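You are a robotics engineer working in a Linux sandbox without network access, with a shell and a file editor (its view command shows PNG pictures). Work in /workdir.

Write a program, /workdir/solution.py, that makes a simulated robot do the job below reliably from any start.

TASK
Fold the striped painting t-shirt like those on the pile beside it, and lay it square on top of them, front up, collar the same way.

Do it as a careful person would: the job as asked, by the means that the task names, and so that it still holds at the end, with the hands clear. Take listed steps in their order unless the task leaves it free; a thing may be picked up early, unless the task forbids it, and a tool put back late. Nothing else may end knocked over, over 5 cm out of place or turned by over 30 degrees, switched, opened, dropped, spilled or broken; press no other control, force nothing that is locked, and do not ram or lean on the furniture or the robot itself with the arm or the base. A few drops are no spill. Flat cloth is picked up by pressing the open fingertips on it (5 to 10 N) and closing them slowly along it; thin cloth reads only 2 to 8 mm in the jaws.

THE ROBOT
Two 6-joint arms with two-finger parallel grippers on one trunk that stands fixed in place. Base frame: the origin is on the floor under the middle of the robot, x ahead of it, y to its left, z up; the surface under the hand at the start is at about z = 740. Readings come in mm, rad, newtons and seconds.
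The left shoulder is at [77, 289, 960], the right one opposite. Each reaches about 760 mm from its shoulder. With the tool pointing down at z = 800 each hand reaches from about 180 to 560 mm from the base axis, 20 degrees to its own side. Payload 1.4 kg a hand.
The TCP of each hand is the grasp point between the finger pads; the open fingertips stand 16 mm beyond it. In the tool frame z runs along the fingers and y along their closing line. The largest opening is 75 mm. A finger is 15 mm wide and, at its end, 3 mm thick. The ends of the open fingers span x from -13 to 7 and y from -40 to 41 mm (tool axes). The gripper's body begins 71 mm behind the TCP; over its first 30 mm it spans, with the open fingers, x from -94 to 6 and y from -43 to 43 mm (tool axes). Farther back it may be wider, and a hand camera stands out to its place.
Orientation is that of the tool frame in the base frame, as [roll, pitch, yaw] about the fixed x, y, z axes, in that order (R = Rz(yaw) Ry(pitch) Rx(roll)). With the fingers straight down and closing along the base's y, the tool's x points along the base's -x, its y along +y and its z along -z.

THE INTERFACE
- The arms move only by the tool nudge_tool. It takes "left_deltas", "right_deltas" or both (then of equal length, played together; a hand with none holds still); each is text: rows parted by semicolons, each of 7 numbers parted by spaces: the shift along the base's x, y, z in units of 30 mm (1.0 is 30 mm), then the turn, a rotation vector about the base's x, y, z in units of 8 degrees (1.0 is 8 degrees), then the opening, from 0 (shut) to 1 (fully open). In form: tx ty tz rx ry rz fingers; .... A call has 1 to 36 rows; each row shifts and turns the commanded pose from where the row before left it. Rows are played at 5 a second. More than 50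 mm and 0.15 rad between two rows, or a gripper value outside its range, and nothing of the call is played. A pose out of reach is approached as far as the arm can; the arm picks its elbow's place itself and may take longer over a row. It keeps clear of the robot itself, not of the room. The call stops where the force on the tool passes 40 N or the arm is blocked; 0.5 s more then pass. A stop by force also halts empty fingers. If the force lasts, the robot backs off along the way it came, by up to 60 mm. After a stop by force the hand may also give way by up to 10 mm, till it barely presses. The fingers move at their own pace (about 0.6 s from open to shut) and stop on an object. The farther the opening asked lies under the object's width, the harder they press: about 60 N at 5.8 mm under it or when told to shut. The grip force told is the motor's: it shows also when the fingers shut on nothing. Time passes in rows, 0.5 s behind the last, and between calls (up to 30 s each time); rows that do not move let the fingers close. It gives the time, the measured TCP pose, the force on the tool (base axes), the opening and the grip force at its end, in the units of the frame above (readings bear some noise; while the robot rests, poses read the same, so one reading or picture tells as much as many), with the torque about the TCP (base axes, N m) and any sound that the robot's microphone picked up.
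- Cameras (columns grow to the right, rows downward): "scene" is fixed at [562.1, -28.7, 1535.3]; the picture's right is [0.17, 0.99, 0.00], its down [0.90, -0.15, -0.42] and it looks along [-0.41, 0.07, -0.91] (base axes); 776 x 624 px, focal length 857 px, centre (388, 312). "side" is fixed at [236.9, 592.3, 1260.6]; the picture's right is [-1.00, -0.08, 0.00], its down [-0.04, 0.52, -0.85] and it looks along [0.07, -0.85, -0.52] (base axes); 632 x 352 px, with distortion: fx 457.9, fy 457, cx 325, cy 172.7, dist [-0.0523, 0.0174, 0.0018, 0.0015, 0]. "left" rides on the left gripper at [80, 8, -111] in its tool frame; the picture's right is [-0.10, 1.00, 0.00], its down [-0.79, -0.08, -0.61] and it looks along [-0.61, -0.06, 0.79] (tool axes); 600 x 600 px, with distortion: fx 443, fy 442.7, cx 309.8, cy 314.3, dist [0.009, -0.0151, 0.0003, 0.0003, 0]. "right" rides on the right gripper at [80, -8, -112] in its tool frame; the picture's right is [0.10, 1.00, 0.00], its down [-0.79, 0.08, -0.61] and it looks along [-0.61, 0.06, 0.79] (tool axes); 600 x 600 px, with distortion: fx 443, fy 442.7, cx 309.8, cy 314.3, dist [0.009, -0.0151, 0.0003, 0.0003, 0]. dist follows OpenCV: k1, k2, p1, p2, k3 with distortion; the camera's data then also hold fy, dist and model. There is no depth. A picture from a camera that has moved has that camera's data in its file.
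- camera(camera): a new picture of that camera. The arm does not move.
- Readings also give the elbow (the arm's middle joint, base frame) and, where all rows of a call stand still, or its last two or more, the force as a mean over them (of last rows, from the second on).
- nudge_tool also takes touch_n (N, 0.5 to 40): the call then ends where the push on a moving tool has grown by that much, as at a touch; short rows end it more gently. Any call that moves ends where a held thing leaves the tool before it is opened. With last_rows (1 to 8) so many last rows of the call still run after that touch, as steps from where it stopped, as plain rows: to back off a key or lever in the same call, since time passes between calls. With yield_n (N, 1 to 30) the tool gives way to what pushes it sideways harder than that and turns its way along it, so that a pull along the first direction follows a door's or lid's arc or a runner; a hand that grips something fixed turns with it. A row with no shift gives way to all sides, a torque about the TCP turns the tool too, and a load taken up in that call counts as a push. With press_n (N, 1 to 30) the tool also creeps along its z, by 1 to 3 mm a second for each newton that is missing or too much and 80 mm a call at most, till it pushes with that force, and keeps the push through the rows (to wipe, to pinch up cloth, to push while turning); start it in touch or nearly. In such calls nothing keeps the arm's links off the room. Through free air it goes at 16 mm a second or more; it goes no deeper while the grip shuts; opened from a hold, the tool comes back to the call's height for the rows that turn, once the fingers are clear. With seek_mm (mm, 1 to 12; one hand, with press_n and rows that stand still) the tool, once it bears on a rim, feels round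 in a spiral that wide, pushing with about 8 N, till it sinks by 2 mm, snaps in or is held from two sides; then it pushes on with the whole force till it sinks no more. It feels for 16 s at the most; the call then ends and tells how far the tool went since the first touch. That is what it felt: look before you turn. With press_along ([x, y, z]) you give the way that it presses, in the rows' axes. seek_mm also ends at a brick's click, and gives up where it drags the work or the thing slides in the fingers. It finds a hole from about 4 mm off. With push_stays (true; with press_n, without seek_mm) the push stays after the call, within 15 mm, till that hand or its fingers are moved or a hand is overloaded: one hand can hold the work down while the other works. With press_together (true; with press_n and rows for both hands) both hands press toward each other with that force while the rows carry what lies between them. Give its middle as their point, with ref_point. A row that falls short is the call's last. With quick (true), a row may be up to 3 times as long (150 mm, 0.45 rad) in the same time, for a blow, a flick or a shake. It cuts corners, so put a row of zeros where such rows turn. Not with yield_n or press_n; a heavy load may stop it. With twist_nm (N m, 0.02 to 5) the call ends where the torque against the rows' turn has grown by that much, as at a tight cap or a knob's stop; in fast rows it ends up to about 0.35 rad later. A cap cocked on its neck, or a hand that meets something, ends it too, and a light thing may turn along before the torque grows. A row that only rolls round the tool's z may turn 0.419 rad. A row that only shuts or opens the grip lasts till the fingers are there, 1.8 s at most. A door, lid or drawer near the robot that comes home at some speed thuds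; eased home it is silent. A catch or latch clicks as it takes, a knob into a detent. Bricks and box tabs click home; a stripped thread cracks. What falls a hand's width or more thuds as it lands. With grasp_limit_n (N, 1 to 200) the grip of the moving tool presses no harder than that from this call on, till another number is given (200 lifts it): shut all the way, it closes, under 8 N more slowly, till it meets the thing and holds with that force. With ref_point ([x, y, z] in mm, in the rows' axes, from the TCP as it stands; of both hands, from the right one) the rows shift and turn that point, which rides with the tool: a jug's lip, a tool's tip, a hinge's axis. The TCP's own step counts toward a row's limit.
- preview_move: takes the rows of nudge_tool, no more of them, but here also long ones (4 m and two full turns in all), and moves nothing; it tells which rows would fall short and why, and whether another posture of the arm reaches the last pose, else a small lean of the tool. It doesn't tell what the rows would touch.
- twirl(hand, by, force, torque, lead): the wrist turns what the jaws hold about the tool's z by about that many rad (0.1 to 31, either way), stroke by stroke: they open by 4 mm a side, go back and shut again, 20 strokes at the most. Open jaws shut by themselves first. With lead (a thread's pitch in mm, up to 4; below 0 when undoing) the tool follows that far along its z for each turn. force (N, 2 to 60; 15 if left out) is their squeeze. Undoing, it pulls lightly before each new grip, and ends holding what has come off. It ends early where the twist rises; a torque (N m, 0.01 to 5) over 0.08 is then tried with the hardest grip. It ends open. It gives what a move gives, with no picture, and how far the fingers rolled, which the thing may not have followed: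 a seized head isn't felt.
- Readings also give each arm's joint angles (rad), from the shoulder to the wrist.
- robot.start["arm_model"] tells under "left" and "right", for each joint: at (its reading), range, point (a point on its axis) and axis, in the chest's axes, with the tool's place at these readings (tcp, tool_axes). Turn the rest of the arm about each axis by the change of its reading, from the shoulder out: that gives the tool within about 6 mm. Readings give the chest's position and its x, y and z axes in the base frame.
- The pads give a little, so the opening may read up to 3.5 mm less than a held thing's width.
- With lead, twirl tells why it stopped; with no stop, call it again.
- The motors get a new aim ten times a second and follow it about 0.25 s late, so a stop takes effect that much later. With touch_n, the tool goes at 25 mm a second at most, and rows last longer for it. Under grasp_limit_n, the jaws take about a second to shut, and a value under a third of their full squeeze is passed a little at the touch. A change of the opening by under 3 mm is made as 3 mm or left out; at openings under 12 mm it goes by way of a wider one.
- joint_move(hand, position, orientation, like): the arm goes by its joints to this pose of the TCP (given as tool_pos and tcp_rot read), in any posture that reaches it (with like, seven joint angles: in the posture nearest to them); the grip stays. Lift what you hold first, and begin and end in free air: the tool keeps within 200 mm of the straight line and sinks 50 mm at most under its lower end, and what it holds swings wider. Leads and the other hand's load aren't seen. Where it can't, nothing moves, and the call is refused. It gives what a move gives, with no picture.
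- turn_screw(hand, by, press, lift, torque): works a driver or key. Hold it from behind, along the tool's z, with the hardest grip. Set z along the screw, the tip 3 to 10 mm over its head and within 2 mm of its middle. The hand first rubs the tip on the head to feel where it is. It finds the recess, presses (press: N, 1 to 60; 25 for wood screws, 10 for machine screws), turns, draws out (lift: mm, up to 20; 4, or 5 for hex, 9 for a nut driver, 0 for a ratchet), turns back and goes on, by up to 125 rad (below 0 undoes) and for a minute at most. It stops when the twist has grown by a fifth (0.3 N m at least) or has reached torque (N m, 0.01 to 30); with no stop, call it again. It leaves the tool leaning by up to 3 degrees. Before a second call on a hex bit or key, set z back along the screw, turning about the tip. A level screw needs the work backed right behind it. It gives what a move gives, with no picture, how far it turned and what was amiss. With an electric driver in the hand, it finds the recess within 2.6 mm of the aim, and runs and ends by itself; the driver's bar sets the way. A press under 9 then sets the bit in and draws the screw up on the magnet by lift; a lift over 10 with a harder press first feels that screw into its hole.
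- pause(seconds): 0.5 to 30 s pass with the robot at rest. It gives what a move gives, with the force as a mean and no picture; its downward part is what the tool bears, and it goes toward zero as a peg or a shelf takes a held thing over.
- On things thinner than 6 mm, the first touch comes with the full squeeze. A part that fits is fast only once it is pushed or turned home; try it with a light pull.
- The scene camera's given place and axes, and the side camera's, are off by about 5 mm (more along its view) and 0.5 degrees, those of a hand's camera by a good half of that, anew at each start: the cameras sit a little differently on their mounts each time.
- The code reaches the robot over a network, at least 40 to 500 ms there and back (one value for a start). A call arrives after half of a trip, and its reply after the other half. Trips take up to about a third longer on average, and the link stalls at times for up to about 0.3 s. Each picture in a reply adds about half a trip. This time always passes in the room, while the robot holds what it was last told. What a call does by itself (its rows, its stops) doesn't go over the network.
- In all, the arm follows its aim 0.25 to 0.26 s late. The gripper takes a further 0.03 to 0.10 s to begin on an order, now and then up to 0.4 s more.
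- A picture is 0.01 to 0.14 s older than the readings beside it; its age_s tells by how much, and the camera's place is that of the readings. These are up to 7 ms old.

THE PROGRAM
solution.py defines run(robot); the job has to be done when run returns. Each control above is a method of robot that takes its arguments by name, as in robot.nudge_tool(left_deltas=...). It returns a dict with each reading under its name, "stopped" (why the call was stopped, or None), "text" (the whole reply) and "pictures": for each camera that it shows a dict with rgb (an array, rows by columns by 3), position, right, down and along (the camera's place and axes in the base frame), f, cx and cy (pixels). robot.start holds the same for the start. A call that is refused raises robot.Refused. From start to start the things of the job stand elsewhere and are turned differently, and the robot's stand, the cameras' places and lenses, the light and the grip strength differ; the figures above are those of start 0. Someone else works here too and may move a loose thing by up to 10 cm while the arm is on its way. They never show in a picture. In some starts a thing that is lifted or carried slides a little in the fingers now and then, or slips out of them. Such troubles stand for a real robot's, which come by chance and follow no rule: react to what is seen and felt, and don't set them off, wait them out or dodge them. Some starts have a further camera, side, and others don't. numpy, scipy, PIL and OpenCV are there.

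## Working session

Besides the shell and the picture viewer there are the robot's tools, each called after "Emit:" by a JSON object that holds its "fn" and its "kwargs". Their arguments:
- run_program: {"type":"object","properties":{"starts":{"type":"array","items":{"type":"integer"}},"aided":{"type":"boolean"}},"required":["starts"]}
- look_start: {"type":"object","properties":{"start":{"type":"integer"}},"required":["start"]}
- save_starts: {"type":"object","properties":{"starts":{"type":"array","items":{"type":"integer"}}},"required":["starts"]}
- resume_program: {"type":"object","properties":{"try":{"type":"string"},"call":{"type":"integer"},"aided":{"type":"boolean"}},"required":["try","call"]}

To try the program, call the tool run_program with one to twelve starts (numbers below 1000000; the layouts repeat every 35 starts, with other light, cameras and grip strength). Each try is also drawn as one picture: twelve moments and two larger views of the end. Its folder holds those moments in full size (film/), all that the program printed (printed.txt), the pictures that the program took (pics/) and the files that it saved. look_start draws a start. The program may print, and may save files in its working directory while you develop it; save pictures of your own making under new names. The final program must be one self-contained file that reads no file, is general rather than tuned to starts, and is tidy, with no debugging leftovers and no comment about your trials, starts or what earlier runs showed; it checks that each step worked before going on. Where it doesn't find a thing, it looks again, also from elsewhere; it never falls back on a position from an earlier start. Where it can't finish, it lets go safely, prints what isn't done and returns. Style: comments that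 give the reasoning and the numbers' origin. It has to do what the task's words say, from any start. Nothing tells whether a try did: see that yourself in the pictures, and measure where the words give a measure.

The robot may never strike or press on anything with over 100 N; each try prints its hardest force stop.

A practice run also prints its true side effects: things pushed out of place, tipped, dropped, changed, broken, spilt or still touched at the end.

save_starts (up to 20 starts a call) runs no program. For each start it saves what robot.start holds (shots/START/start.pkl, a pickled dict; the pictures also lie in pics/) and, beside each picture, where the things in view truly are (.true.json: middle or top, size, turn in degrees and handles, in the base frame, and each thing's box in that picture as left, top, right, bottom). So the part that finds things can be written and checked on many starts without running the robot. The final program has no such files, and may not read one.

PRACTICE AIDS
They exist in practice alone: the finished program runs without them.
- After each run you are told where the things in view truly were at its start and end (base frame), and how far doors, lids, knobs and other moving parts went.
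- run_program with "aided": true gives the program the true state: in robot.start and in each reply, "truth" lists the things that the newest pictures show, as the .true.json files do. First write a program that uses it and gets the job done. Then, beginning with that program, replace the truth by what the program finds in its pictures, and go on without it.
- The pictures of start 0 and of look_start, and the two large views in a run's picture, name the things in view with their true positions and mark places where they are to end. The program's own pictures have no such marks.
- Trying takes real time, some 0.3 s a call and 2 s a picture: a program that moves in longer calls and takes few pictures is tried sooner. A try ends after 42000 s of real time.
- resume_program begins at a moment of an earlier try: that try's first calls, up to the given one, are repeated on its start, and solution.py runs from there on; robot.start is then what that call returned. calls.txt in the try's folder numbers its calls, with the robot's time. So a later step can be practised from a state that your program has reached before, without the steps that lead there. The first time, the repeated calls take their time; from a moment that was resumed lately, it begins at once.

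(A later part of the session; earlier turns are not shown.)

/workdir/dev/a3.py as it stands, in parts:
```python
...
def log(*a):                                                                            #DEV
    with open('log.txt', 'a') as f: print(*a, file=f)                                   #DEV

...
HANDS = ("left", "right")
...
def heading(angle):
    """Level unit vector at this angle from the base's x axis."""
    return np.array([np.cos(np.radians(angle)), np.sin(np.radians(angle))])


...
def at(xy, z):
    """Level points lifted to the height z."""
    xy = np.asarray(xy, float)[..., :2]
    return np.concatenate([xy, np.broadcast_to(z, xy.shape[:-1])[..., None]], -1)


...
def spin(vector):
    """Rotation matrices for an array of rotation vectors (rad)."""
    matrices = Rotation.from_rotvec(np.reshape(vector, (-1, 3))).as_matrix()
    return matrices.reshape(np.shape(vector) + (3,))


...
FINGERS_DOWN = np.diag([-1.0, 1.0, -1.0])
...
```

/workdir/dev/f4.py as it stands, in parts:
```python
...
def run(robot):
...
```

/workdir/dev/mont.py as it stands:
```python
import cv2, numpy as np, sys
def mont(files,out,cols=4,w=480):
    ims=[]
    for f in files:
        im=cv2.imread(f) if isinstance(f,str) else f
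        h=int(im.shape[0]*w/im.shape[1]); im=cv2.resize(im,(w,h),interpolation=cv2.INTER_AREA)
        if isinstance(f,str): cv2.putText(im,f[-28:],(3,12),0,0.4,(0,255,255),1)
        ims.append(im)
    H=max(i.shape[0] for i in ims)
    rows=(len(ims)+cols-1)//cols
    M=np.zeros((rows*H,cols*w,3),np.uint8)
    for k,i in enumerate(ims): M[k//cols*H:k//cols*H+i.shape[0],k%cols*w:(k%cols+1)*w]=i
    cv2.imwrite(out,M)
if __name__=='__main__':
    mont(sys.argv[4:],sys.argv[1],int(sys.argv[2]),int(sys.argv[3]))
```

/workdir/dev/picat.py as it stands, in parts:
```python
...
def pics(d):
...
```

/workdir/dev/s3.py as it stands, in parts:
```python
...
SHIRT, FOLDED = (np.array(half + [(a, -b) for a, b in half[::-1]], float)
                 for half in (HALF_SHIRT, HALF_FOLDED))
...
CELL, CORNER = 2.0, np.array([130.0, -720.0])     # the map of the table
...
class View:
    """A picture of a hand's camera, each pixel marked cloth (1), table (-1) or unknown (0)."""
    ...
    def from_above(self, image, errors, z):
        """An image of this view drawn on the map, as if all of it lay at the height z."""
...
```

```bash
cd /workdir; for s in 8 22 5 3 18 17 9 25; do echo "=== $s"; grep -E "VARIANT|FAILED|TROUBLE|GRIP|OFF|RESULT|S4 length" runs/015_start$s/log.txt | cut -c1-130; done
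```

```text
=== 8
VARIANT {'roll': 12, 'lift': 275, 'squeeze': 3, 'lean': 37, 'trail': 28, 'end': 45, 'flap': [-1, -3]}
    GRIP [3.5 3.1]
    GRIP [2.7 3.1]
    OFF [ -34.1 -264.3] -76.1305386764799
    OFF [-65.2 -65.8] -73.40526071162694
    OFF [ -4.2 -42. ] -3.947986390791826
    OFF [  3.4 -32.9] -180.41668157008186
TROUBLE fold_onto_pile a place is out of reach
    OFF [  6.6 -34.6] -180.5441320842388
TROUBLE fold_onto_pile a place is out of reach
    OFF [  6.  -33.4] -180.01496173284278
TROUBLE fold_onto_pile a place is out of reach
FAILED a place is out of reach
TROUBLE return_pile a place is out of reach
TROUBLE return_pile a move was stopped: stopped in row 1 (left hand): the arm was blocked (hand on the other arm); the commanded p
FAILED a move was stopped: stopped in row 1 (left hand): the arm was blocked (hand on the other arm); the commanded pose is now th
    RESULT [-16.2 204.8] [ -5.6 199.1]
=== 22
VARIANT {'roll': 12, 'lift': 250, 'squeeze': 8, 'lean': 37, 'trail': 28, 'end': 45, 'flap': [-1, -3]}
    GRIP [3.1 3.4]
    GRIP [2.5 2.8]
    OFF [ -18.7 -259.8] -75.37657038247465
TROUBLE fold_onto_pile a move was stopped: stopped in row 4 (right hand): the force on the tool passed its limit at 40 N (the read
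    OFF [ -27.9 -125.6] -72.52544695725662
    OFF [-43.9 -61.8] -71.92414717790001
    OFF [-14.8  -7.4] 0.7249746391486553
    OFF [ -8.5 -18.3] -186.3171664117627
TROUBLE fold_onto_pile a place is out of reach
    OFF [ -9.1 -19.9] -186.39090954981475
TROUBLE fold_onto_pile a place is out of reach
FAILED a place is out of reach
TROUBLE return_pile a move was stopped: stopped in row 15 (right hand): the force on the tool passed its limit at 40 N (the readin
TROUBLE return_pile the pile is not back in its place
FAILED the pile is not back in its place
    RESULT [-5.2 13.4] [ 1.  24.8]
=== 5
VARIANT {'roll': 6, 'lift': 250, 'squeeze': 5, 'lean': 37, 'trail': 28, 'end': 45, 'flap': [-1, -3]}
    GRIP [6.7 3.4]
    GRIP [2.9 2.3]
    OFF [ -32.9 -272.4] -75.57837986688206
    OFF [-69.6 -75.4] -73.48466773283933
    OFF [ 2.6 -8.7] 0.4800538043442373
    GRIP [3.6 2.1]
    S4 length 398 span 147 aside 2 trail 260
    RESULT [  1.1 -11.8] [ 2.8 14.5]
    RESULT [ 3.6 -4.2] [ 5.9 14.7]
=== 3
VARIANT {'roll': 6, 'lift': 250, 'squeeze': 8, 'lean': 43, 'trail': 28, 'end': 45, 'flap': [-1, -3]}
    GRIP [3.  2.6]
    GRIP [2.6 3. ]
    OFF [  29.3 -309.6] -76.57342043018362
    OFF [-19.2 -57.9] -74.68614901237059
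    OFF [ 5.  -0.8] 1.2579593573020134
    GRIP [2.6 3.3]
    S4 length 404 span 144 aside 4 trail 267
    RESULT [  3.8 -12. ] [5.7 5.7]
    RESULT [ 1.6 -5.8] [4.8 5.8]
=== 18
VARIANT {'roll': 6, 'lift': 275, 'squeeze': 3, 'lean': 43, 'trail': 28, 'end': 45, 'flap': [-1, -3]}
    GRIP [3.4 3.5]
    GRIP [2.9 2.6]
    OFF [  24.8 -358.1] -77.27180407497166
    OFF [-26.2 -58.5] -74.74236022262308
    OFF [  5. -31.] -0.6512451692008057
    OFF [  7.6 -16.2] 0.7600098747895032
    OFF [ 8.5 -7.8] 1.0748376134348945
    GRIP [5.8 2.1]
    S4 length 401 span 147 aside -3 trail 234
    RESULT [-6.9 -9.7] [ 1.3 12.9]
    RESULT [ -1.8 -11.9] [5.3 6.8]
=== 17
VARIANT {'roll': 12, 'lift': 275, 'squeeze': 5, 'lean': 43, 'trail': 28, 'end': 45, 'flap': [-1, -3]}
    GRIP [3. 3.]
    GRIP [2.5 3.3]
    OFF [ -59.7 -171.9] -76.30412801993899
    OFF [-73.7 -70.7] -73.24891302747014
    OFF [ 1.2 -9.3] -0.709910972010448
    GRIP [3. 0.]
    GRIP [3. 0.]
    GRIP [3. 0.]
TROUBLE fold_onto_pile the fingers got no hold of the shirt
    OFF [ 9.  -4.1] -0.7803651359787409
    OFF [3.7 2.4] 0.7923984450073789
    GRIP [0.  1.9]
    GRIP [0.  1.9]
    GRIP [0.  1.9]
TROUBLE fold_onto_pile the fingers got no hold of the shirt
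    OFF [ 5.  32.5] 1.056626685451775
    OFF [  1.3 -24.9] 1.320299432387671
    OFF [4.5 0.6] 0.5811597836750053
    GRIP [4.2 2.2]
    S4 length 389 span 133 aside 3 trail 218
    RESULT [  0.3 -15.2] [22.  22.4]
    RESULT [  1. -11.] [ 8.3 15.2]
=== 9
VARIANT {'roll': 12, 'lift': 250, 'squeeze': 3, 'lean': 43, 'trail': 28, 'end': 45, 'flap': [-1, -3]}
    GRIP [3.4 2.7]
    GRIP [2.7 2.4]
    OFF [  29.  -157.8] -74.20976105325506
    OFF [ 11.3 -56.8] -71.58207059107937
    OFF [  0.  -10.9] 0.614214625676766
    GRIP [0. 0.]
    GRIP [0. 0.]
    GRIP [0. 0.]
TROUBLE fold_onto_pile the fingers got no hold of the shirt
    OFF [  2.5 -12.1] 1.1275743365151811
    GRIP [0. 0.]
    GRIP [0. 0.]
    GRIP [0. 0.]
TROUBLE fold_onto_pile the fingers got no hold of the shirt
    OFF [11.9 -9. ] 1.5771190407867408
    OFF [ 1.8 -2.8] 1.669305928148475
    GRIP [4.1 4.1]
    S4 length 379 span 137 aside 8 trail 235
    RESULT [  3.9 -14.9] [ 8.2 12.3]
    RESULT [-1.6 -9.9] [-3.1  9.3]
=== 25
VARIANT {'roll': 6, 'lift': 275, 'squeeze': 5, 'lean': 43, 'trail': 28, 'end': 45, 'flap': [-1, -3]}
    GRIP [3.4 3.4]
    GRIP [3. 3.]
    OFF [ -46.4 -228.8] -75.52913256245031
    OFF [-68.8 -75.5] -73.66585584084217
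    OFF [  4.2 -20. ] -0.1682950956264051
    OFF [ 4.2 -2.2] 1.4419836051949062
    GRIP [2.7 0. ]
    GRIP [2.7 0. ]
    GRIP [2.7 0. ]
TROUBLE fold_onto_pile the fingers got no hold of the shirt
    OFF [ 5.9 -0.3] 1.171158394110705
TROUBLE fold_onto_pile a move was stopped: stopped in row 4 (right hand): the force on the tool passed its limit at 40 N (the read
    OFF [ 4.4 22.6] 1.0000739593550776
    OFF [  6.3 -16.5] 1.0802941329833686
    OFF [ 5.8 -1.5] 1.4084132372207847
    GRIP [2.7 3.4]
    S4 length 395 span 140 aside 3 trail 226
    RESULT [ -0.5 -12.1] [ 4.2 13.2]
    RESULT [ 1.6 -7.7] [ 6.6 13.9]
```

```bash
cd /workdir; cat dev/s3.py; cat dev/picat.py dev/crop.py
```

```text
# --------------------------------------------------------------------------------------
# Seeing: the hand cameras tell bare table from cloth
# --------------------------------------------------------------------------------------

# Half of the flat shirt's outline, as measured in pictures: (way from the hem to the
# collar, way from the middle line). Hem corner, armpit, cuff, shoulder seam, collar.
HALF_SHIRT = [(0, 166), (264, 167), (248, 205), (336, 260), (346, 252), (408, 143),
              (438, 66), (451, 54), (436, 25)]
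# The same for a folded one, from its middle, in parts of its length and width.
HALF_FOLDED = [(-0.49, 0.37), (-0.44, 0.455), (-0.26, 0.485), (0.40, 0.497), (0.46, 0.35),
               (0.50, 0.275), (0.455, 0.13)]
SHIRT, FOLDED = (np.array(half + [(a, -b) for a, b in half[::-1]], float)
                 for half in (HALF_SHIRT, HALF_FOLDED))
PILE_TOP = TABLE + 42       # two folded shirts of 21 mm
PILE_RIM = TABLE + 28       # the height at which the upper one is widest

CELL, CORNER = 2.0, np.array([130.0, -720.0])     # the map of the table
GRID = CORNER + CELL * np.moveaxis(np.mgrid[:330, :630], 0, -1)

# Usual sizes of a hand's errors (see Arms.errors); the wrist joints are the least exact.
ERROR_SIZES = np.r_[np.radians([0.7, 0.6, 0.6, 1.7, 1.3, 2.0]), 2.5, 2.5, 3.0, 2.5, 2.5, 2.5]


def disc(size):
    return cv2.getStructuringElement(cv2.MORPH_ELLIPSE, (size, size))


def placed(outline, pose):
    """An outline, or one point of it, laid on the table at the pose (x, y, angle)."""
    return pose[:2] + np.asarray(outline) @ np.array([heading(pose[2]), heading(pose[2] + 90)])


class View:
    """A picture of a hand's camera, each pixel marked cloth (1), table (-1) or unknown (0)."""

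    def __init__(self, hand, picture, tcps, axes, width):
        self.hand, self.tcp, self.axes = hand, tcps[hand], axes[hand]
        joint_axes, levers = levers_of(tcps, axes)
        self.joint_axes, self.levers = joint_axes[hand], (levers - HOME_LEVERS)[hand]
        self.offset = np.array(picture["position"], float) - self.tcp
        self.frame = np.array([picture[key] for key in ("right", "down", "along")], float)
        self.lens = (np.array([[picture["f"], 0, picture["cx"]],
                               [0, picture.get("fy", picture["f"]), picture["cy"]], [0, 0, 1.0]]),
                     np.array(picture.get("dist", [0] * 5), float))
        rgb = cv2.GaussianBlur(np.asarray(picture["rgb"])[..., :3].astype(np.float32), (0, 0), 1.2)
        light = rgb.sum(2)
        warmth = (rgb[..., 0] - rgb[..., 2]) / (light + 1)
        free = ~self.own_gripper(light.shape, width)
        # Wood has a warmth of 0.2 to 0.35, the grey cloth about 0, its stripes less. Each
        # camera has its own cast, so the limit is put half way between the two it sees.
        wood = free & (warmth > 0.16)
        wood_warmth, wood_light = ((np.median(warmth[wood]), np.median(light[wood]))
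                                   if wood.sum() > 2000 else (0.27, 0.8 * np.median(light[free])))
        grey = free & (light > 0.9 * wood_light) & (warmth < wood_warmth - 0.13)
        grey_warmth = np.median(warmth[grey]) if grey.sum() > 2000 else wood_warmth - 0.26
        wood = warmth > (wood_warmth + grey_warmth) / 2
        self.stripes = free & (warmth < grey_warmth - 0.14) & (light > 0.25 * wood_light)
        # The robot is as grey as the cloth, but much darker.
        cloth = ~wood & ((light > 0.6 * wood_light) | self.stripes)
        wood &= light > 0.15 * wood_light
        self.rgb = rgb                                                                   #DEV
        self.marks = (cloth.astype(np.float32) - wood) * free

    def rays(self, pixels):
        """Directions (camera axes) of an array of (column, row)."""
        flat = cv2.undistortPoints(np.float32(pixels).reshape(-1, 1, 2), *self.lens)[:, 0]
        return np.c_[flat, np.ones(len(flat))]

    def own_gripper(self, shape, width):
        """Pixels that may show the hand itself: its outline in the plane of the fingers."""
        rows, columns = np.mgrid[:shape[0]:4, :shape[1]:4]
        rays = self.rays(np.dstack([columns, rows])) @ self.frame @ self.axes
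        eye = self.offset @ self.axes
        _, y, z = (eye + rays * (-eye[0] / np.minimum(rays[:, :1], -0.01))).T
        finger = (z < 42) & (abs(abs(y) - width / 2 - 5) < np.interp(z, [-50, 0, 42], [38, 17, 11]))
        hidden = (finger | (z < -50)).reshape(rows.shape)
        return np.kron(hidden, np.ones((4, 4), bool))[:shape[0], :shape[1]]

    def camera(self, errors):
        """The camera's true place and axes."""
        offsets, shift, mount = np.split(errors[self.hand], [6, 9])
        turn, tcp = spin(offsets @ self.joint_axes), self.tcp + offsets @ self.levers + shift
        return tcp + turn @ (self.offset + self.axes @ mount), self.frame @ turn.T

    def edge_rays(self):
        """Rays through some hundred pixels where cloth borders on table."""
        table = cv2.morphologyEx(np.uint8(self.marks < 0), cv2.MORPH_OPEN, disc(5))
        cloth = cv2.morphologyEx(np.uint8(self.marks > 0), cv2.MORPH_CLOSE, disc(5))
        known = cv2.erode(cv2.morphologyEx(table | cloth, cv2.MORPH_CLOSE, disc(5)), disc(9))
        rows, columns = np.nonzero(cv2.morphologyEx(table, cv2.MORPH_GRADIENT, disc(3)) & known)
        picked = np.random.default_rng(0).permutation(len(rows))[:300]
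        return self.rays(np.c_[columns, rows][picked]) if len(picked) else np.zeros((0, 3))

    def on_level(self, rays, errors, z):
        place, frame = self.camera(errors)
        rays = rays @ frame
        return (place + rays * (z - place[2]) / np.minimum(rays[:, 2:], -0.05))[:, :2]

    def from_above(self, image, errors, z):
        """An image of this view drawn on the map, as if all of it lay at the height z."""
        place, frame = self.camera(errors)
        x, y, depth = np.moveaxis(np.float32((at(GRID, z) - place) @ frame.T), -1, 0)
        x, y = x / np.maximum(depth, 1), y / np.maximum(depth, 1)
        (matrix, (k1, k2, *_)), radius = self.lens, x * x + y * y
        scale = np.where((depth > 1) & (radius < 1.2), 1 + radius * (k1 + radius * k2), 1e4)
        return cv2.remap(np.float32(image), np.float32(matrix[0, 2] + matrix[0, 0] * x * scale),
                         np.float32(matrix[1, 2] + matrix[1, 1] * y * scale), cv2.INTER_LINEAR)


def table_map(views, errors, z):
    """Marks of the map's cells at the height z. A cell through which a view sees the table
    is empty: that takes off what a thick edge hides. Views flatter than 45 degrees are
    inexact, so they only fill the gaps."""
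    def merged(marks):
        return np.float32(np.where(marks.min(0) < -0.01, -1, marks.max(0) > 0.01))

    marks = np.array([view.from_above(view.marks, errors, z) for view in views])
    eyes = [view.camera(errors)[0] for view in views]
    steep = merged(marks * [np.linalg.norm(GRID - eye[:2], axis=2) < eye[2] - z for eye in eyes])
    return np.where(steep != 0, steep, merged(marks))


def search(marks, outline, angles):
    """The pose at which an outline fits the map best, to about a centimetre."""
    coarse, cell = cv2.resize(marks, None, fx=1 / 3, fy=1 / 3, interpolation=cv2.INTER_AREA), 3 * CELL
    middle = outline.mean(0)
    half = int(np.linalg.norm(outline - middle, axis=1).max() / cell) + 6
    coarse = np.pad(coarse, half)
    best = (-np.inf, None)
    for angle in angles:
        corners = placed(outline - middle, np.array([0, 0, angle])) / cell + half
        inside = cv2.fillPoly(np.zeros((2 * half + 1,) * 2, np.float32),
                              [np.int32(np.round(corners[:, ::-1]))], 1)
        scores = cv2.matchTemplate(coarse, 2 * inside - cv2.dilate(inside, disc(9)), cv2.TM_CCORR)
        centre = CORNER + CELL + cell * np.array(np.unravel_index(scores.argmax(), scores.shape))
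        if scores.max() > best[0]:
            best = (scores.max(), np.r_[placed(-middle, np.r_[centre, angle]), angle])
    return best[1]


def off_outline(points, outline):
    """Distance of points from an outline that runs clockwise; below 0 inside."""
    sides = np.roll(outline, -1, 0) - outline
    away = points[:, None] - outline
    away = away - sides * np.clip(dot(away, sides) / dot(sides, sides), 0, 1)
    nearest = dot(away, away)[..., 0].argmin(1)
    away, sides = away[np.arange(len(points)), nearest], sides[nearest]
    return np.hypot(*away.T) * np.sign(sides[:, 0] * away[:, 1] - sides[:, 1] * away[:, 0])


def robust_fit(misses, guess, usual, sizes):
    """Gauss-Newton on misses(x) (mm), heeding ever less those that are far off. x is
    expected to lie within about its sizes of its usual value."""
    x = np.array(guess, float)
    for limit in (30, 20, 14, 10, 7, 5, 4, 3, 3, 3, 3):
        miss = misses(x)
        slopes = np.array([misses(x + step) - miss for step in np.diag(sizes / 200)]).T * 200
        # Neighbouring edge pixels share their errors, so each counts as 4 mm uncertain.
        weights = 1 / (1 + (miss / limit) ** 2) ** 2 / max(4, limit) ** 2
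        normal = slopes.T @ (slopes * weights[:, None]) + np.eye(len(x))
        x -= sizes * np.linalg.solve(normal, slopes.T @ (weights * miss) + (x - usual) / sizes)
    return x


def fit_shirt(views, pose, errors):
    """The flat shirt's pose and both hands' errors, from its outline in all the views."""
    rays = [view.edge_rays() for view in views]

    def misses(x):
        points = [view.on_level(ray, x[3:].reshape(2, -1), TABLE + 2) for view, ray in zip(views, rays)]
        return off_outline(np.concatenate(points), placed(SHIRT, x[:3]))

    x = robust_fit(misses, np.r_[pose, errors.ravel()], np.r_[pose, 0 * errors.ravel()],
                   np.r_[50, 50, 20, ERROR_SIZES, ERROR_SIZES])
    return x[:3], x[3:].reshape(2, -1)


def fit_pile(views, errors, guess, z):
    """Middle, angle, length and width of the pile, from the edges near a guess at these."""
    points = np.concatenate([view.on_level(view.edge_rays(), errors, z) for view in views])
    points = points[abs(off_outline(points, placed(FOLDED * guess[3:], guess))) < 30]
    return robust_fit(lambda x: off_outline(points, placed(FOLDED * x[3:], x)), guess, guess,
                      np.array([50, 50, 20, 5, 5.0]))


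def filled(outline):
    """The map's cells inside an outline."""
    corners = np.int32(np.round((outline - CORNER) / CELL * 8))[:, ::-1]
    return cv2.fillPoly(np.zeros(GRID.shape[:2], np.uint8), [corners], 1, shift=3)


def agreement(marks, region):
    """In bands 6 to 16 mm inside and outside a region's edge: the share of the cells that
    are known, and the share of these that show cloth inside and table outside."""
    inner = cv2.erode(region, disc(7)) - cv2.erode(region, disc(17))
    outer = cv2.dilate(region, disc(17)) - cv2.dilate(region, disc(7))
    votes = np.r_[marks[inner > 0], -marks[outer > 0]]
    return (votes != 0).mean(), ((votes > 0).sum() + 100) / ((votes != 0).sum() + 100)


def striped(views, errors, z, outline):
    """The share of the cloth inside an outline that is blue."""
    inside = filled(outline) > 0
    blue, cloth = (sum(view.from_above(image(view), errors, z)[inside].sum() for view in views)
                   for image in (lambda view: view.stripes, lambda view: view.marks > 0))
    return blue / (cloth + 1)


def cloth_region(marks, seed):
    """The piece of cloth at the seed point, without specks and with its paint spots filled."""
    cloth = cv2.morphologyEx(np.uint8(marks > 0), cv2.MORPH_CLOSE, disc(3))
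    outlines = cv2.findContours(cv2.morphologyEx(cloth, cv2.MORPH_OPEN, disc(3)),
                                cv2.RETR_EXTERNAL, cv2.CHAIN_APPROX_SIMPLE)[0]
    cell = tuple(float(k) for k in (seed - CORNER)[::-1] / CELL)
    best = max(outlines, key=lambda outline: cv2.pointPolygonTest(outline, cell, True), default=None)
    return cv2.drawContours(0 * cloth, [best], 0, 1, -1) if best is not None else 0 * cloth


class Shape:
    """The partly folded shirt from above. Its own axes go by the first fold, its far edge:
    across, away from the robot, and along, to the left."""

    def __init__(self, region, angle):
        self.region = region
        for _ in range(2):
            self.turn_to(angle)
            stations = np.arange(self.ends[0] + 60, self.ends[1] - 30, 8)
            far = [self.sides(along)[1] for along in stations]
            angle -= np.degrees(np.arctan(np.polyfit(stations, far, 1)[0]))
        self.turn_to(angle)

    def turn_to(self, angle):
        self.angle, self.axes = angle, np.array([heading(angle), heading(angle + 90)])
        self.across, self.along = self.axes
        self.points = GRID[self.region > 0] @ self.axes.T
        self.ends = np.array([self.points[:, 1].min(), self.points[:, 1].max()])

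    def sides(self, along):
        """The near and the far edge at this place along the shirt."""
        across = self.points[abs(self.points[:, 1] - along) < 12, 0]
        return np.array([across.min(), across.max()])

    def widths(self):
        return np.array([np.ptp(self.sides(along))
                         for along in np.linspace(self.ends[0] + 50, self.ends[1] - 25, 5)])

    def corners(self, end):
        """The near and the far corner at the right (0) or left (1) end, in its own axes.
        Corners are rounded, so the side is taken 60 mm and the end 14 mm away from them."""
        outward = 2 * end - 1
        sides = self.sides(self.ends[end] - 60 * outward)
        return np.c_[sides, [outward * (outward * self.points[abs(self.points[:, 0] - x) < 5, 1]).max()
                             for x in sides + [14, -14]]]


"""picat.py RUNDIR : list of pictures by the tag of the move before them;  picat.py tag1:cam,tag2:cam RUN..."""
import sys,re,glob,os
def pics(d):
    calls=[l.split() for l in open(d+'/calls.txt')]; moves=[(float(m.group(2)),m.group(1)) for m in re.finditer(r'^\[(.*?)\] rows \d+ t=([\d.]+)',open(d+'/log.txt').read(),re.M)]
    files=sorted(f for f in glob.glob(d+'/pics/*.png') if not os.path.basename(f).startswith('000')); out=[]; k=-1; tag=''; seen={}; j=0
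    for c in calls:
        if c[3]=='nudge_tool':
            k+=1; t=moves[k][1] if k<len(moves) else '?'
            if t!=tag: seen[t]=seen.get(t,0)+1
            tag=t
        if c[3]=='camera' and j<len(files): out.append((tag+str(seen.get(tag,0)),files[j])); j+=1
    assert j==len(files),(j,len(files))
    return out
if __name__=='__main__':
    if len(sys.argv)==2: print(' '.join('%s:%s'%(t,os.path.basename(f)[:-4]) for t,f in pics(sys.argv[1])))
    else:
        for d in sys.argv[2:]:
            P=pics(d)
            for w in sys.argv[1].split(','):
                tag,cam=w.split(':'); m=[f for t,f in P if t==tag.replace('_',' ') and cam in os.path.basename(f)]
                print(m[-1] if m else '/workdir/dev/blank.png')
import cv2, numpy as np, sys, glob
# crop.py OUT cols x0,x1,y0,y1 scale files ; top maps are x up,y left; CORNER=(130,-720), 660x1260
out, cols = sys.argv[1], int(sys.argv[2]); x0,x1,y0,y1 = map(int, sys.argv[3].split(',')); sc=float(sys.argv[4])
ims=[]
for f in sys.argv[5:]:
    im=cv2.imread(f); H,W=im.shape[:2]
    r0,r1=H-(x1-130),H-(x0-130); c0,c1=W-(y1+720),W-(y0+720)
    c=im[max(r0,0):r1,max(c0,0):c1].copy(); c=cv2.resize(c,None,fx=sc,fy=sc,interpolation=cv2.INTER_AREA if sc<1 else cv2.INTER_CUBIC)
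    for x in range((x0//100+1)*100,x1,100): cv2.line(c,(0,int((x1-x)*sc)),(8,int((x1-x)*sc)),(0,255,255),1); cv2.putText(c,str(x),(10,int((x1-x)*sc)+4),0,.35,(0,255,255),1)
    for y in range((y0//100+1)*100,y1,100): cv2.line(c,(int((y1-y)*sc),c.shape[0]-8),(int((y1-y)*sc),c.shape[0]),(0,255,255),1); cv2.putText(c,str(y),(int((y1-y)*sc)-10,c.shape[0]-10),0,.35,(0,255,255),1)
    cv2.putText(c,f.replace('runs/',''),(40,12),0,.4,(0,255,255),1); ims.append(c)
h,w=ims[0].shape[:2]; rows=(len(ims)+cols-1)//cols
M=np.zeros((rows*h,cols*w,3),np.uint8)
for k,i in enumerate(ims): M[k//cols*h:k//cols*h+i.shape[0],k%cols*w:k%cols*w+i.shape[1]]=i
cv2.imwrite(out,M)
```

```bash
cd /workdir; F=""; for s in 5 3 18 17 9 25; do F="$F $(ls runs/015_start$s/top*_done.png | head -1)"; done; python3 dev/crop.py /tmp/a.png 3 250,580,-380,-20 1.25 $F; python3 dev/mont.py /tmp/b.png 3 450 $(python3 dev/picat.py sideview1:right runs/015_start{5,3,18,17,9,25})
```

```text
(no output)
```

View /tmp/a.png

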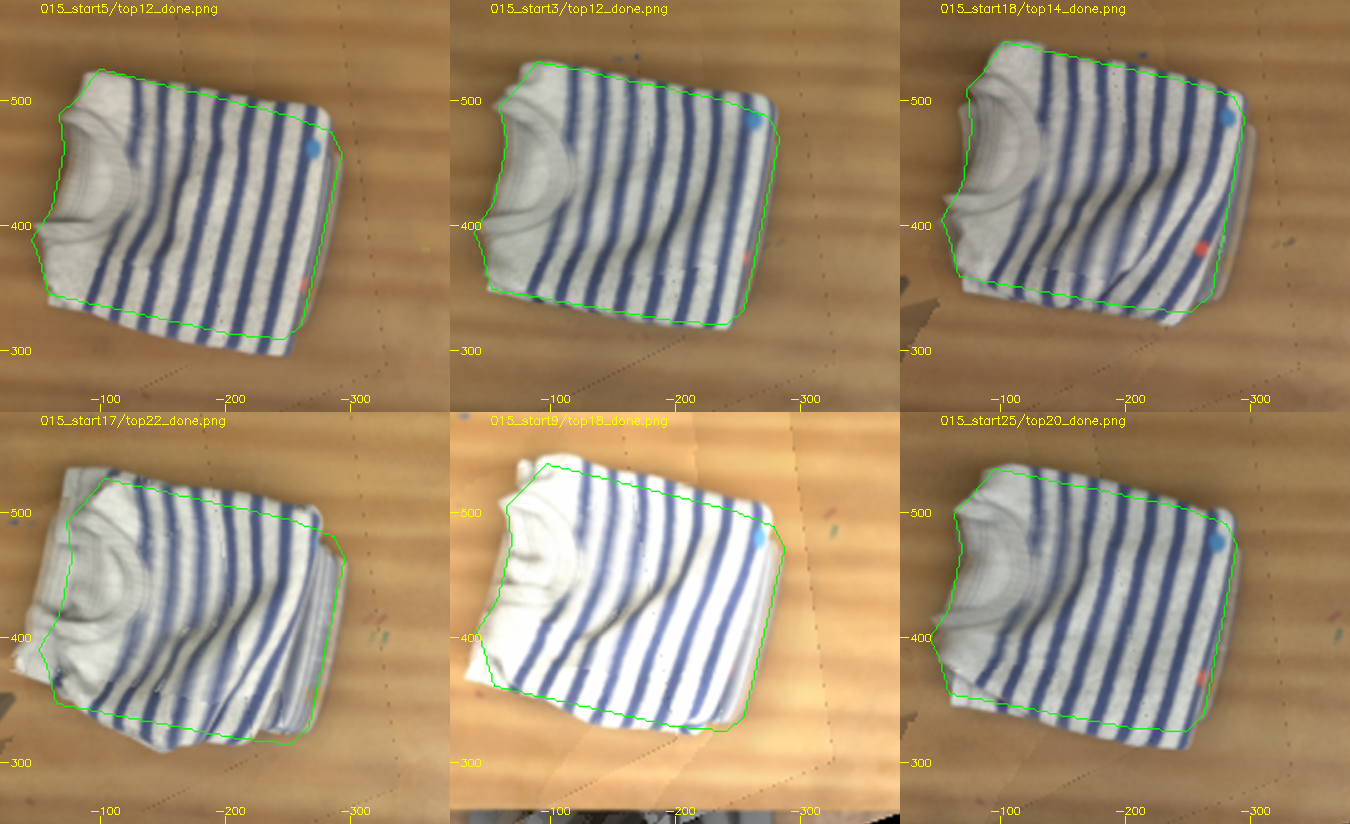

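View /tmp/b.png

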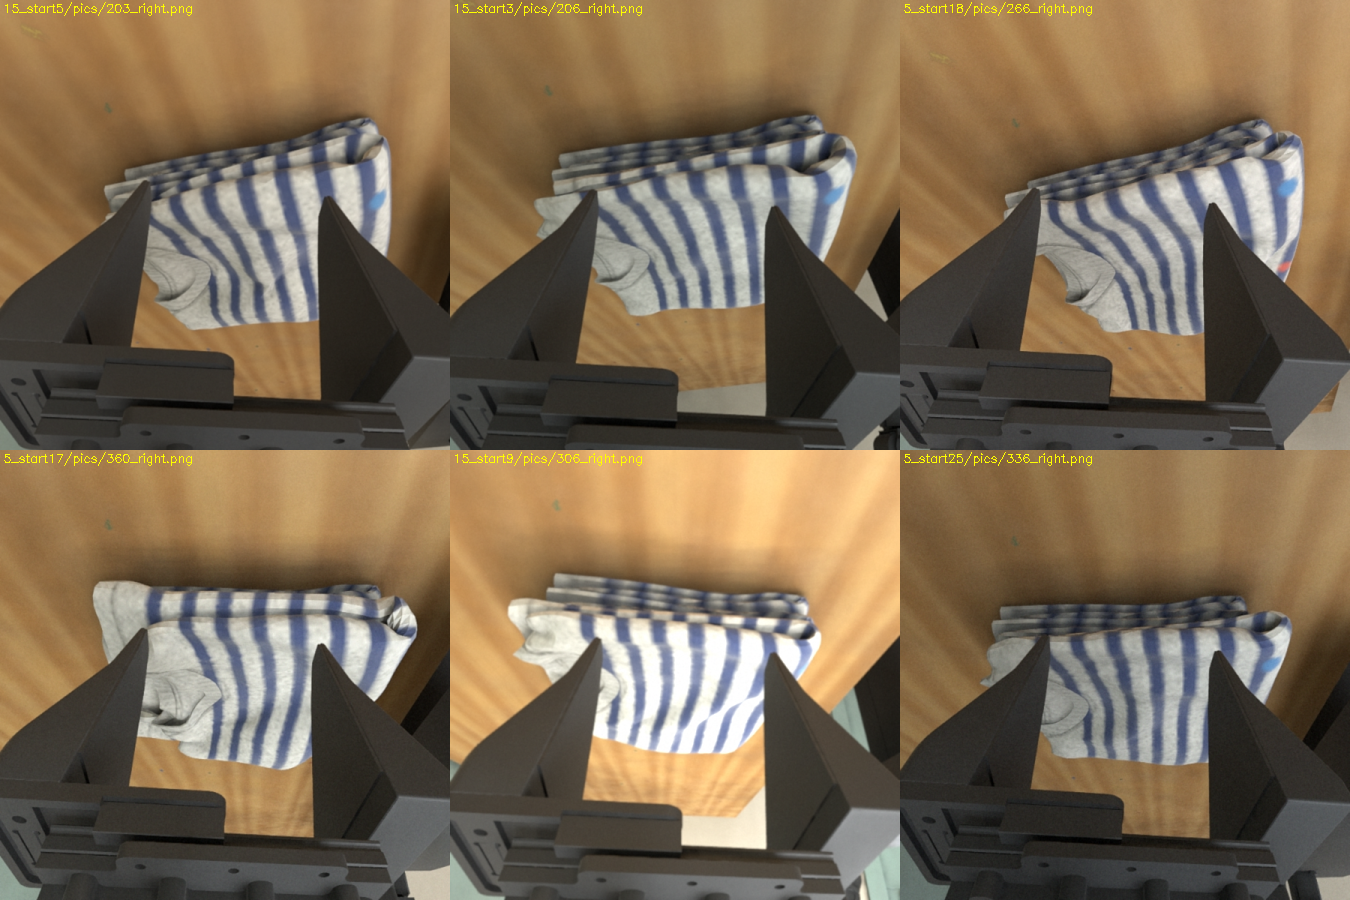

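```bash
cd /workdir; python3 dev/picat.py runs/015_start2 | tr ' ' '\n' | grep -E "hover3|pinch3" | tr '\n' ' '; python3 - <<'E'
import sys; sys.path.insert(0,'dev')
from picat import pics
import subprocess
fs=[]
for s,n in ((2,3),(17,3),(25,3),(9,3),(5,3),(3,3)):
    P=pics('runs/015_start%d'%s)
    h=[f for t,f in P if t=='hover%d'%n and 'right' in f][0]; p=[f for t,f in P if t=='pinch%d'%n and 'right' in f][0]
    fs+=[h,p]
subprocess.run(['python3','dev/mont.py','/tmp/a.png','4','380']+fs)
E
```

```text
hover3:120_left hover3:121_right pinch3:123_left pinch3:124_right pinch3:127_left pinch3:128_right pinch3:130_left pinch3:131_right pinch3:132_scene pinch3:133_side pinch3:134_left pinch3:135_right 
```

View /tmp/a.png

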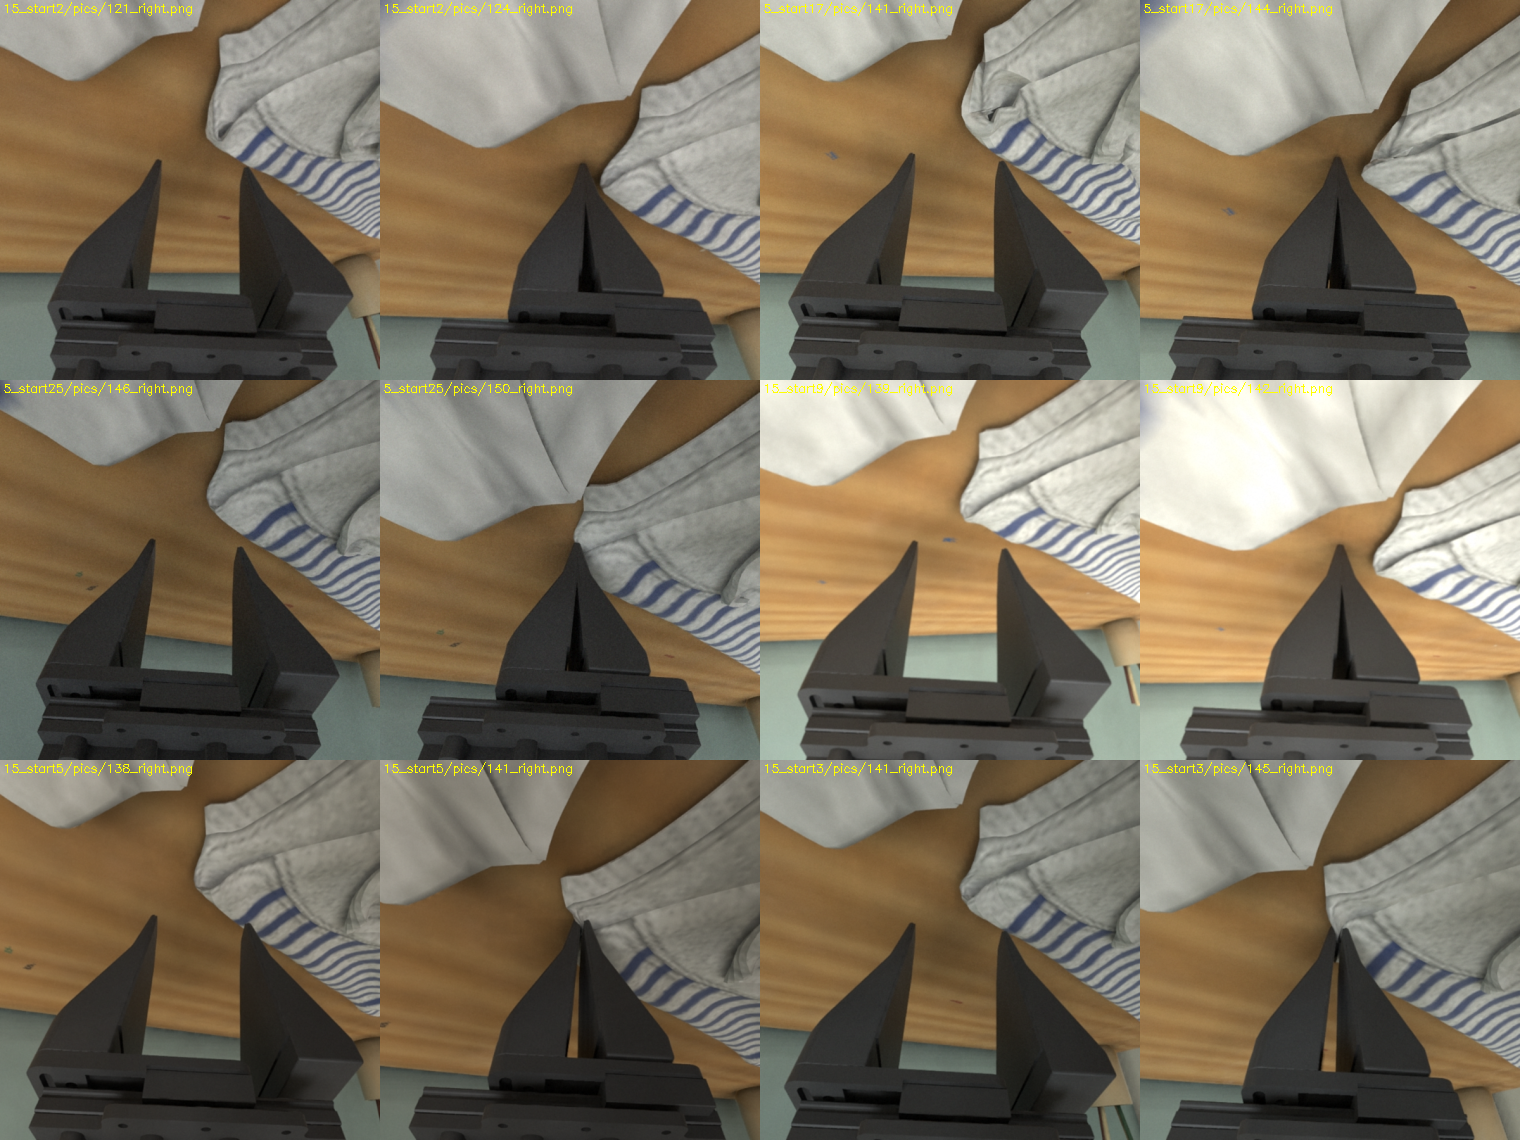

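```bash
cd /workdir; for s in 2 17 25 9 5 3 18 1; do echo "== $s"; awk '/^    pinch/{n++} n==3' runs/015_start$s/log.txt | grep -E "pinch |off|GRIP|HOVER" | head -9 | cut -c1-210 | grep -v "rows [0-9]* t=" | sed -e 's/slack.*end/end/' | head -5; done
```

```text
== 2
    pinch [364.4  11.4 532.7 -28.2] [-58.4  20.   12.   28.2  15.7  12. ]
     off [-1.2  2.   0.1  3.5  0.   3.8] F [-3.5, 5.7, 2.0] [5.1, 1.0, 1.5] w [43.9 44. ]
    HOVER agree 0.48 0.95
.. pinch end [380.  21. 743. -58.  20.  12. 525. -12. 743.  28.  16.  12.]
     off [ -8.9  -2.   -0.1   9.8 -25.8  -3.1] F [-4.9, 1.7, 11.7] [-2.4, -5.4, 10.2] w [2. 0.]
== 17
    pinch [372.8   6.9 535.1 -28. ] [-57.3  20.   12.   29.1  14.4  12. ]
     off [-1.   2.7  1.7  2.6 -1.7  3.2] F [-2.7, 5.8, 1.5] [-2.5, -2.0, 2.5] w [44.2 43.6]
    HOVER agree 0.48 0.97
.. pinch end [388.  17. 743. -57.  20.  12. 527. -12. 743.  29.  14.  12.]
     off [ -6.9  -3.8   1.5   9.5 -27.5  -4.4] F [-4.2, 0.2, 11.8] [-2.1, -6.9, 10.5] w [3. 0.]
== 25
    pinch [380.1  13.4 541.1 -22.7] [-57.8  20.    6.   29.1  18.    6. ]
     off [-2.1  2.1  3.1  3.8 -0.5  3.8] F [-2.0, 2.5, 1.5] [8.1, 3.4, 0.1] w [44.1 44.1]
    HOVER agree 0.49 0.97
.. pinch end [396.  23. 743. -58.  20.   6. 533.  -7. 743.  29.  18.   6.]
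     off [ -5.1   1.1   1.5   1.5 -10.8  -1.8] F [-1.9, -0.4, 12.4] [2.8, -0.1, 10.3] w [2.7 0. ]
== 9
    pinch [397.1  11.9 561.3 -29.1] [-59.2  20.   12.   27.4  22.4  12. ]
     off [-1.4  1.2 -0.2  1.8 -0.3  0.8] F [-2.7, 2.7, 2.7] [12.6, 4.7, -1.2] w [43.9 44.2]
    HOVER agree 0.51 0.97
.. pinch end [413.  21. 743. -59.  20.  12. 553. -13. 744.  27.  22.  12.]
     off [-36.3 -11.8  -2.   10.4 -28.9  -2. ] F [-9.2, 1.0, 17.1] [1.5, -5.0, 10.9] w [0. 0.]
== 5
    pinch [368.1  17.2 535.6 -22.2] [-58.4  20.    6.   28.5  16.6   6. ]
     off [ 1.8 -1.4 -1.5  1.9  0.1  3.7] F [-3.1, 5.7, 1.0] [5.1, 2.0, 0.9] w [44.1 44.5]
    HOVER agree 0.45 0.95
.. pinch end [384.  26. 743. -58.  20.   6. 528.  -6. 743.  28.  17.   6.]
     off [ -6.   -3.9  -0.6   0.1 -11.4  -2.9] F [-4.5, 1.2, 12.7] [-3.2, -3.0, 9.4] w [3.6 2.1]
== 3
    pinch [372.8  14.4 537.5 -21.5] [-57.5  20.    6.   29.2  16.6   6. ]
     off [-1.5  2.9  1.9  0.6 -1.8  0.3] F [-5.1, 4.4, 1.5] [9.8, 5.0, -1.3] w [43.6 43.9]
    HOVER agree 0.47 0.93
.. pinch end [388.  24. 743. -57.  20.   6. 529.  -5. 743.  29.  17.   6.]
     off [-5.7 -0.6  1.  -2.4 -7.9 -1.1] F [-4.7, 1.5, 12.3] [2.6, 0.1, 10.5] w [2.6 3.3]
== 18
    pinch [374.7  12.3 542.8 -23.2] [-57.1  20.    6.   29.8  19.    6. ]
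     off [-2.1  0.3 -0.4 -1.2  0.9  5. ] F [-4.4, 5.9, 1.2] [7.4, 2.7, 0.9] w [44.5 44.3]
    HOVER agree 0.48 0.95
.. pinch end [390.  22. 743. -57.  20.   6. 534.  -7. 743.  30.  19.   6.]
     off [-6.5 -0.1 -1.8 -3.6 -7.6  0. ] F [-4.6, 0.6, 12.1] [1.5, -1.0, 11.2] w [5.8 2.1]
== 1
    pinch [400.1 410.4 247.5 125.5] [-102.2   -0.4   -0.    77.7    0.     0. ]
     off [ 4.7 -5.5 -0.  -0.6 -0.1  0.5] F [1.1, -0.2, 1.5] [-5.5, -13.1, 0.3] w [44.2 44.2]
    HOVER agree 0.23 0.97
.. pinch end [ 422.  408.  741. -102.   -0.   -0.  267.  126.  741.   78.    0.    0.]
     off [ -5.6  -3.8  -1.5 -10.    0.3   5.4] F [-2.5, 0.2, 10.2] [-2.6, -3.1, 10.1] w [3.6 2.8]
```

```bash
cd /workdir; ls runs/015_start2 | tr '\n' ' '; ls runs/015_start2/pics | head -8; cat runs/015_start2/pics/121_right.json | head -c 900; echo; head -c 600 runs/015_start2/calls.txt; ls dev
```

```text
calls.txt film film.png log.txt pics printed.txt solution.py top01.pkl top01_cal.png top02.pkl top02_pile.png top03.pkl top03_shape.png top04.pkl top04_shape.png top05.pkl top05_pile.png top06.pkl top06_shape.png top07.pkl top07_pile.png top08.pkl top08_shape.png top09.pkl top09_pile.png top10.pkl top10_shape.png top11.pkl top11_pile.png top12.pkl top12_shape.png top13.pkl top13_pile.png top14.pkl top14_pile.png top15.pkl top15_pile.png top16.pkl top16_done.png 000_left.json
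000_left.png
000_right.json
000_right.png
000_scene.json
000_scene.png
000_side.json
000_side.png
{"position": [439.6, -112.9, 869.2], "right": [-0.5006, 0.8386, 0.2152], "down": [0.5271, 0.098, 0.8441], "along": [0.6868, 0.5359, -0.491], "f": 443.0, "cx": 309.8, "cy": 314.3, "fy": 442.7, "dist": [0.009, -0.0151, 0.0003, 0.0003, 0], "model": "radial", "age_s": 0.087}
1 3.1 s nudge_tool
2 3.2 s camera
3 3.4 s camera
4 5.9 s nudge_tool
5 6.0 s camera
6 6.2 s camera
7 8.9 s nudge_tool
8 9.1 s camera
9 9.2 s camera
10 12.5 s nudge_tool
11 14.8 s nudge_tool
12 14.9 s camera
13 16.4 s nudge_tool
14 16.5 s camera
15 17.0 s preview_move
16 21.4 s nudge_tool
17 21.5 s camera
18 21.7 s camera
19 22.8 s preview_move
20 26.0 s nudge_tool
21 26.1 s camera
22 26.3 s camera
23 26.8 s preview_move
24 34.5 s nudge_tool
25 36.9 s nudge_tool
26 37.0 s camera
27 37.1 s camera
28 37.3 s camera
29 38.8 s nudge_tool
30 44.2 s nudge_tool
31 44.3 s camera
32 44.5 s camera
33 45.9 a3.py
a3_012.py
a3_013.py
a3_014.py
b2.py
base.py
blank.png
build.sh
build3.sh
crop.py
dry.py
dry3.py
e1.py
e2.py
e3.py
e4.py
e5.py
e6.py
e7.py
e8.py
e9.py
f1.py
f2.py
f3.py
f4.py
fitcol.py
fitcol2.py
fitk.py
handerr.py
handerr2.py
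k2.py
kin.py
m1.png
m2.png
mont.py
ortho.py
picat.py
reach.py
s3.py
s3_012.py
s3_013.py
s3_014.py
survey.py
tpl.png
tv3.py
zreg.py
```

```bash
cd /workdir; cat > dev/ld.py <<'E'
"""offline loading of a run's hand-camera pictures as Views"""
import sys,json,pickle,glob,os,re,numpy as np,cv2
sys.path.insert(0,'/workdir/dev')
from picat import pics as plist
S={}
exec(open('/workdir/dev/a3.py').read()+open('/workdir/dev/s3.py').read(),S)
globals().update({k:v for k,v in S.items() if not k.startswith('__') and k!='log'})
def pic(f):
    p=json.load(open(f[:-4]+'.json')); p['rgb']=cv2.imread(f)[...,::-1]; return p
class Run:
    def __init__(s,d):
        s.d=d; s.P=plist(d); s.log=open(d+'/log.txt').read()
        tops=sorted(glob.glob(d+'/top*.pkl')); s.tops=[pickle.load(open(t,'rb')) for t in tops]
        s.errors=s.tops[-1][0]; s.mount={}
        for k,h in enumerate(HANDS):
            p=pic([f for t,f in s.P if h in f][0]); _,tcp,axes=[v for v in s.tops[0][1] if v[0]==k][0]
            s.mount[k]=((np.array(p['position'])-tcp)@axes, np.array([p[x] for x in ('right','down','along')])@axes)
    def files(s,tag,hand): return [f for t,f in s.P if t==tag and HANDS[hand] in os.path.basename(f)]
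    def view(s,f,width):
        k=int('right' in os.path.basename(f)); p=pic(f); off,fr=s.mount[k]
        axes=np.array([p[x] for x in ('right','down','along')]).T@fr; tcp=np.array(p['position'])-axes@off
        tcps=np.array([[430.,280,850],[430,-280,850]]); ax=np.array([FINGERS_DOWN]*2); tcps[k]=tcp; ax[k]=axes
        return View(k,p,tcps,ax,width)
    def tips(s,v):
        o=s.errors[v.hand]; ax=spin(o[:6]@v.joint_axes)@v.axes
        return v.tcp+o[:6]@v.levers+at(o[6:9],0)+16*ax[:,2], ax
def nums(t): return np.array([float(x) for x in re.findall(r'-?\d+\.?\d*(?:e-?\d+)?',t)])
def px(xy): return tuple(int(round(k)) for k in ((np.asarray(xy)[:2]-CORNER)/CELL*6)[::-1])
E
cat > /tmp/t.py <<'E'
import sys; sys.path.insert(0,'/workdir/dev')
from ld import *
tiles=[]
for s in (2,17,25,9,5,3,18):
    R=Run('/workdir/runs/015_start%d'%s)
    L=[l for l in R.log.split('\n') if l.startswith('    pinch')][2]; n=nums(L); spots=n[:4].reshape(2,2); ang=n[4:].reshape(2,3)
    before=R.log[:R.log.index(L)]; nt=len(re.findall(r'^    (SHIRT|PILE|seen)',before,re.M))
    top=cv2.imread(glob.glob(R.d+'/top%02d_shape.png'%(nt-1))[0])[::-1,::-1]; top=cv2.resize(top,None,fx=3,fy=3)
    col=[]
    for k in (0,1):
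        hv=R.view(R.files('hover3',k)[0],44); pv=R.view(R.files('pinch3',k)[0],2)
        ims=[top.copy()]+[cv2.resize(np.uint8(v.from_above(v.rgb,R.errors,745))[...,::-1],None,fx=6,fy=6,interpolation=cv2.INTER_CUBIC) for v in (hv,pv)]
        inw=heading(ang[k,0]+90); tip=R.tips(pv)[0]
        for im in ims:
            cv2.circle(im,px(spots[k]-12*inw),3,(0,255,255),-1)
            for q in (-22,22): cv2.circle(im,px(spots[k]+q*inw),4,(0,0,255),1)
            cv2.circle(im,px(tip),4,(255,0,255),-1)
            c,r=px(spots[k]); col.append(im[r-110:r+110,c-110:c+110][::-1,::-1].copy())
    cv2.putText(col[0],str(s),(5,15),0,.5,(0,255,255),1); tiles.append(np.vstack(col))
cv2.imwrite('/tmp/a.png',np.hstack(tiles))
E
python3 /tmp/t.py
```

```text
(no output)
```

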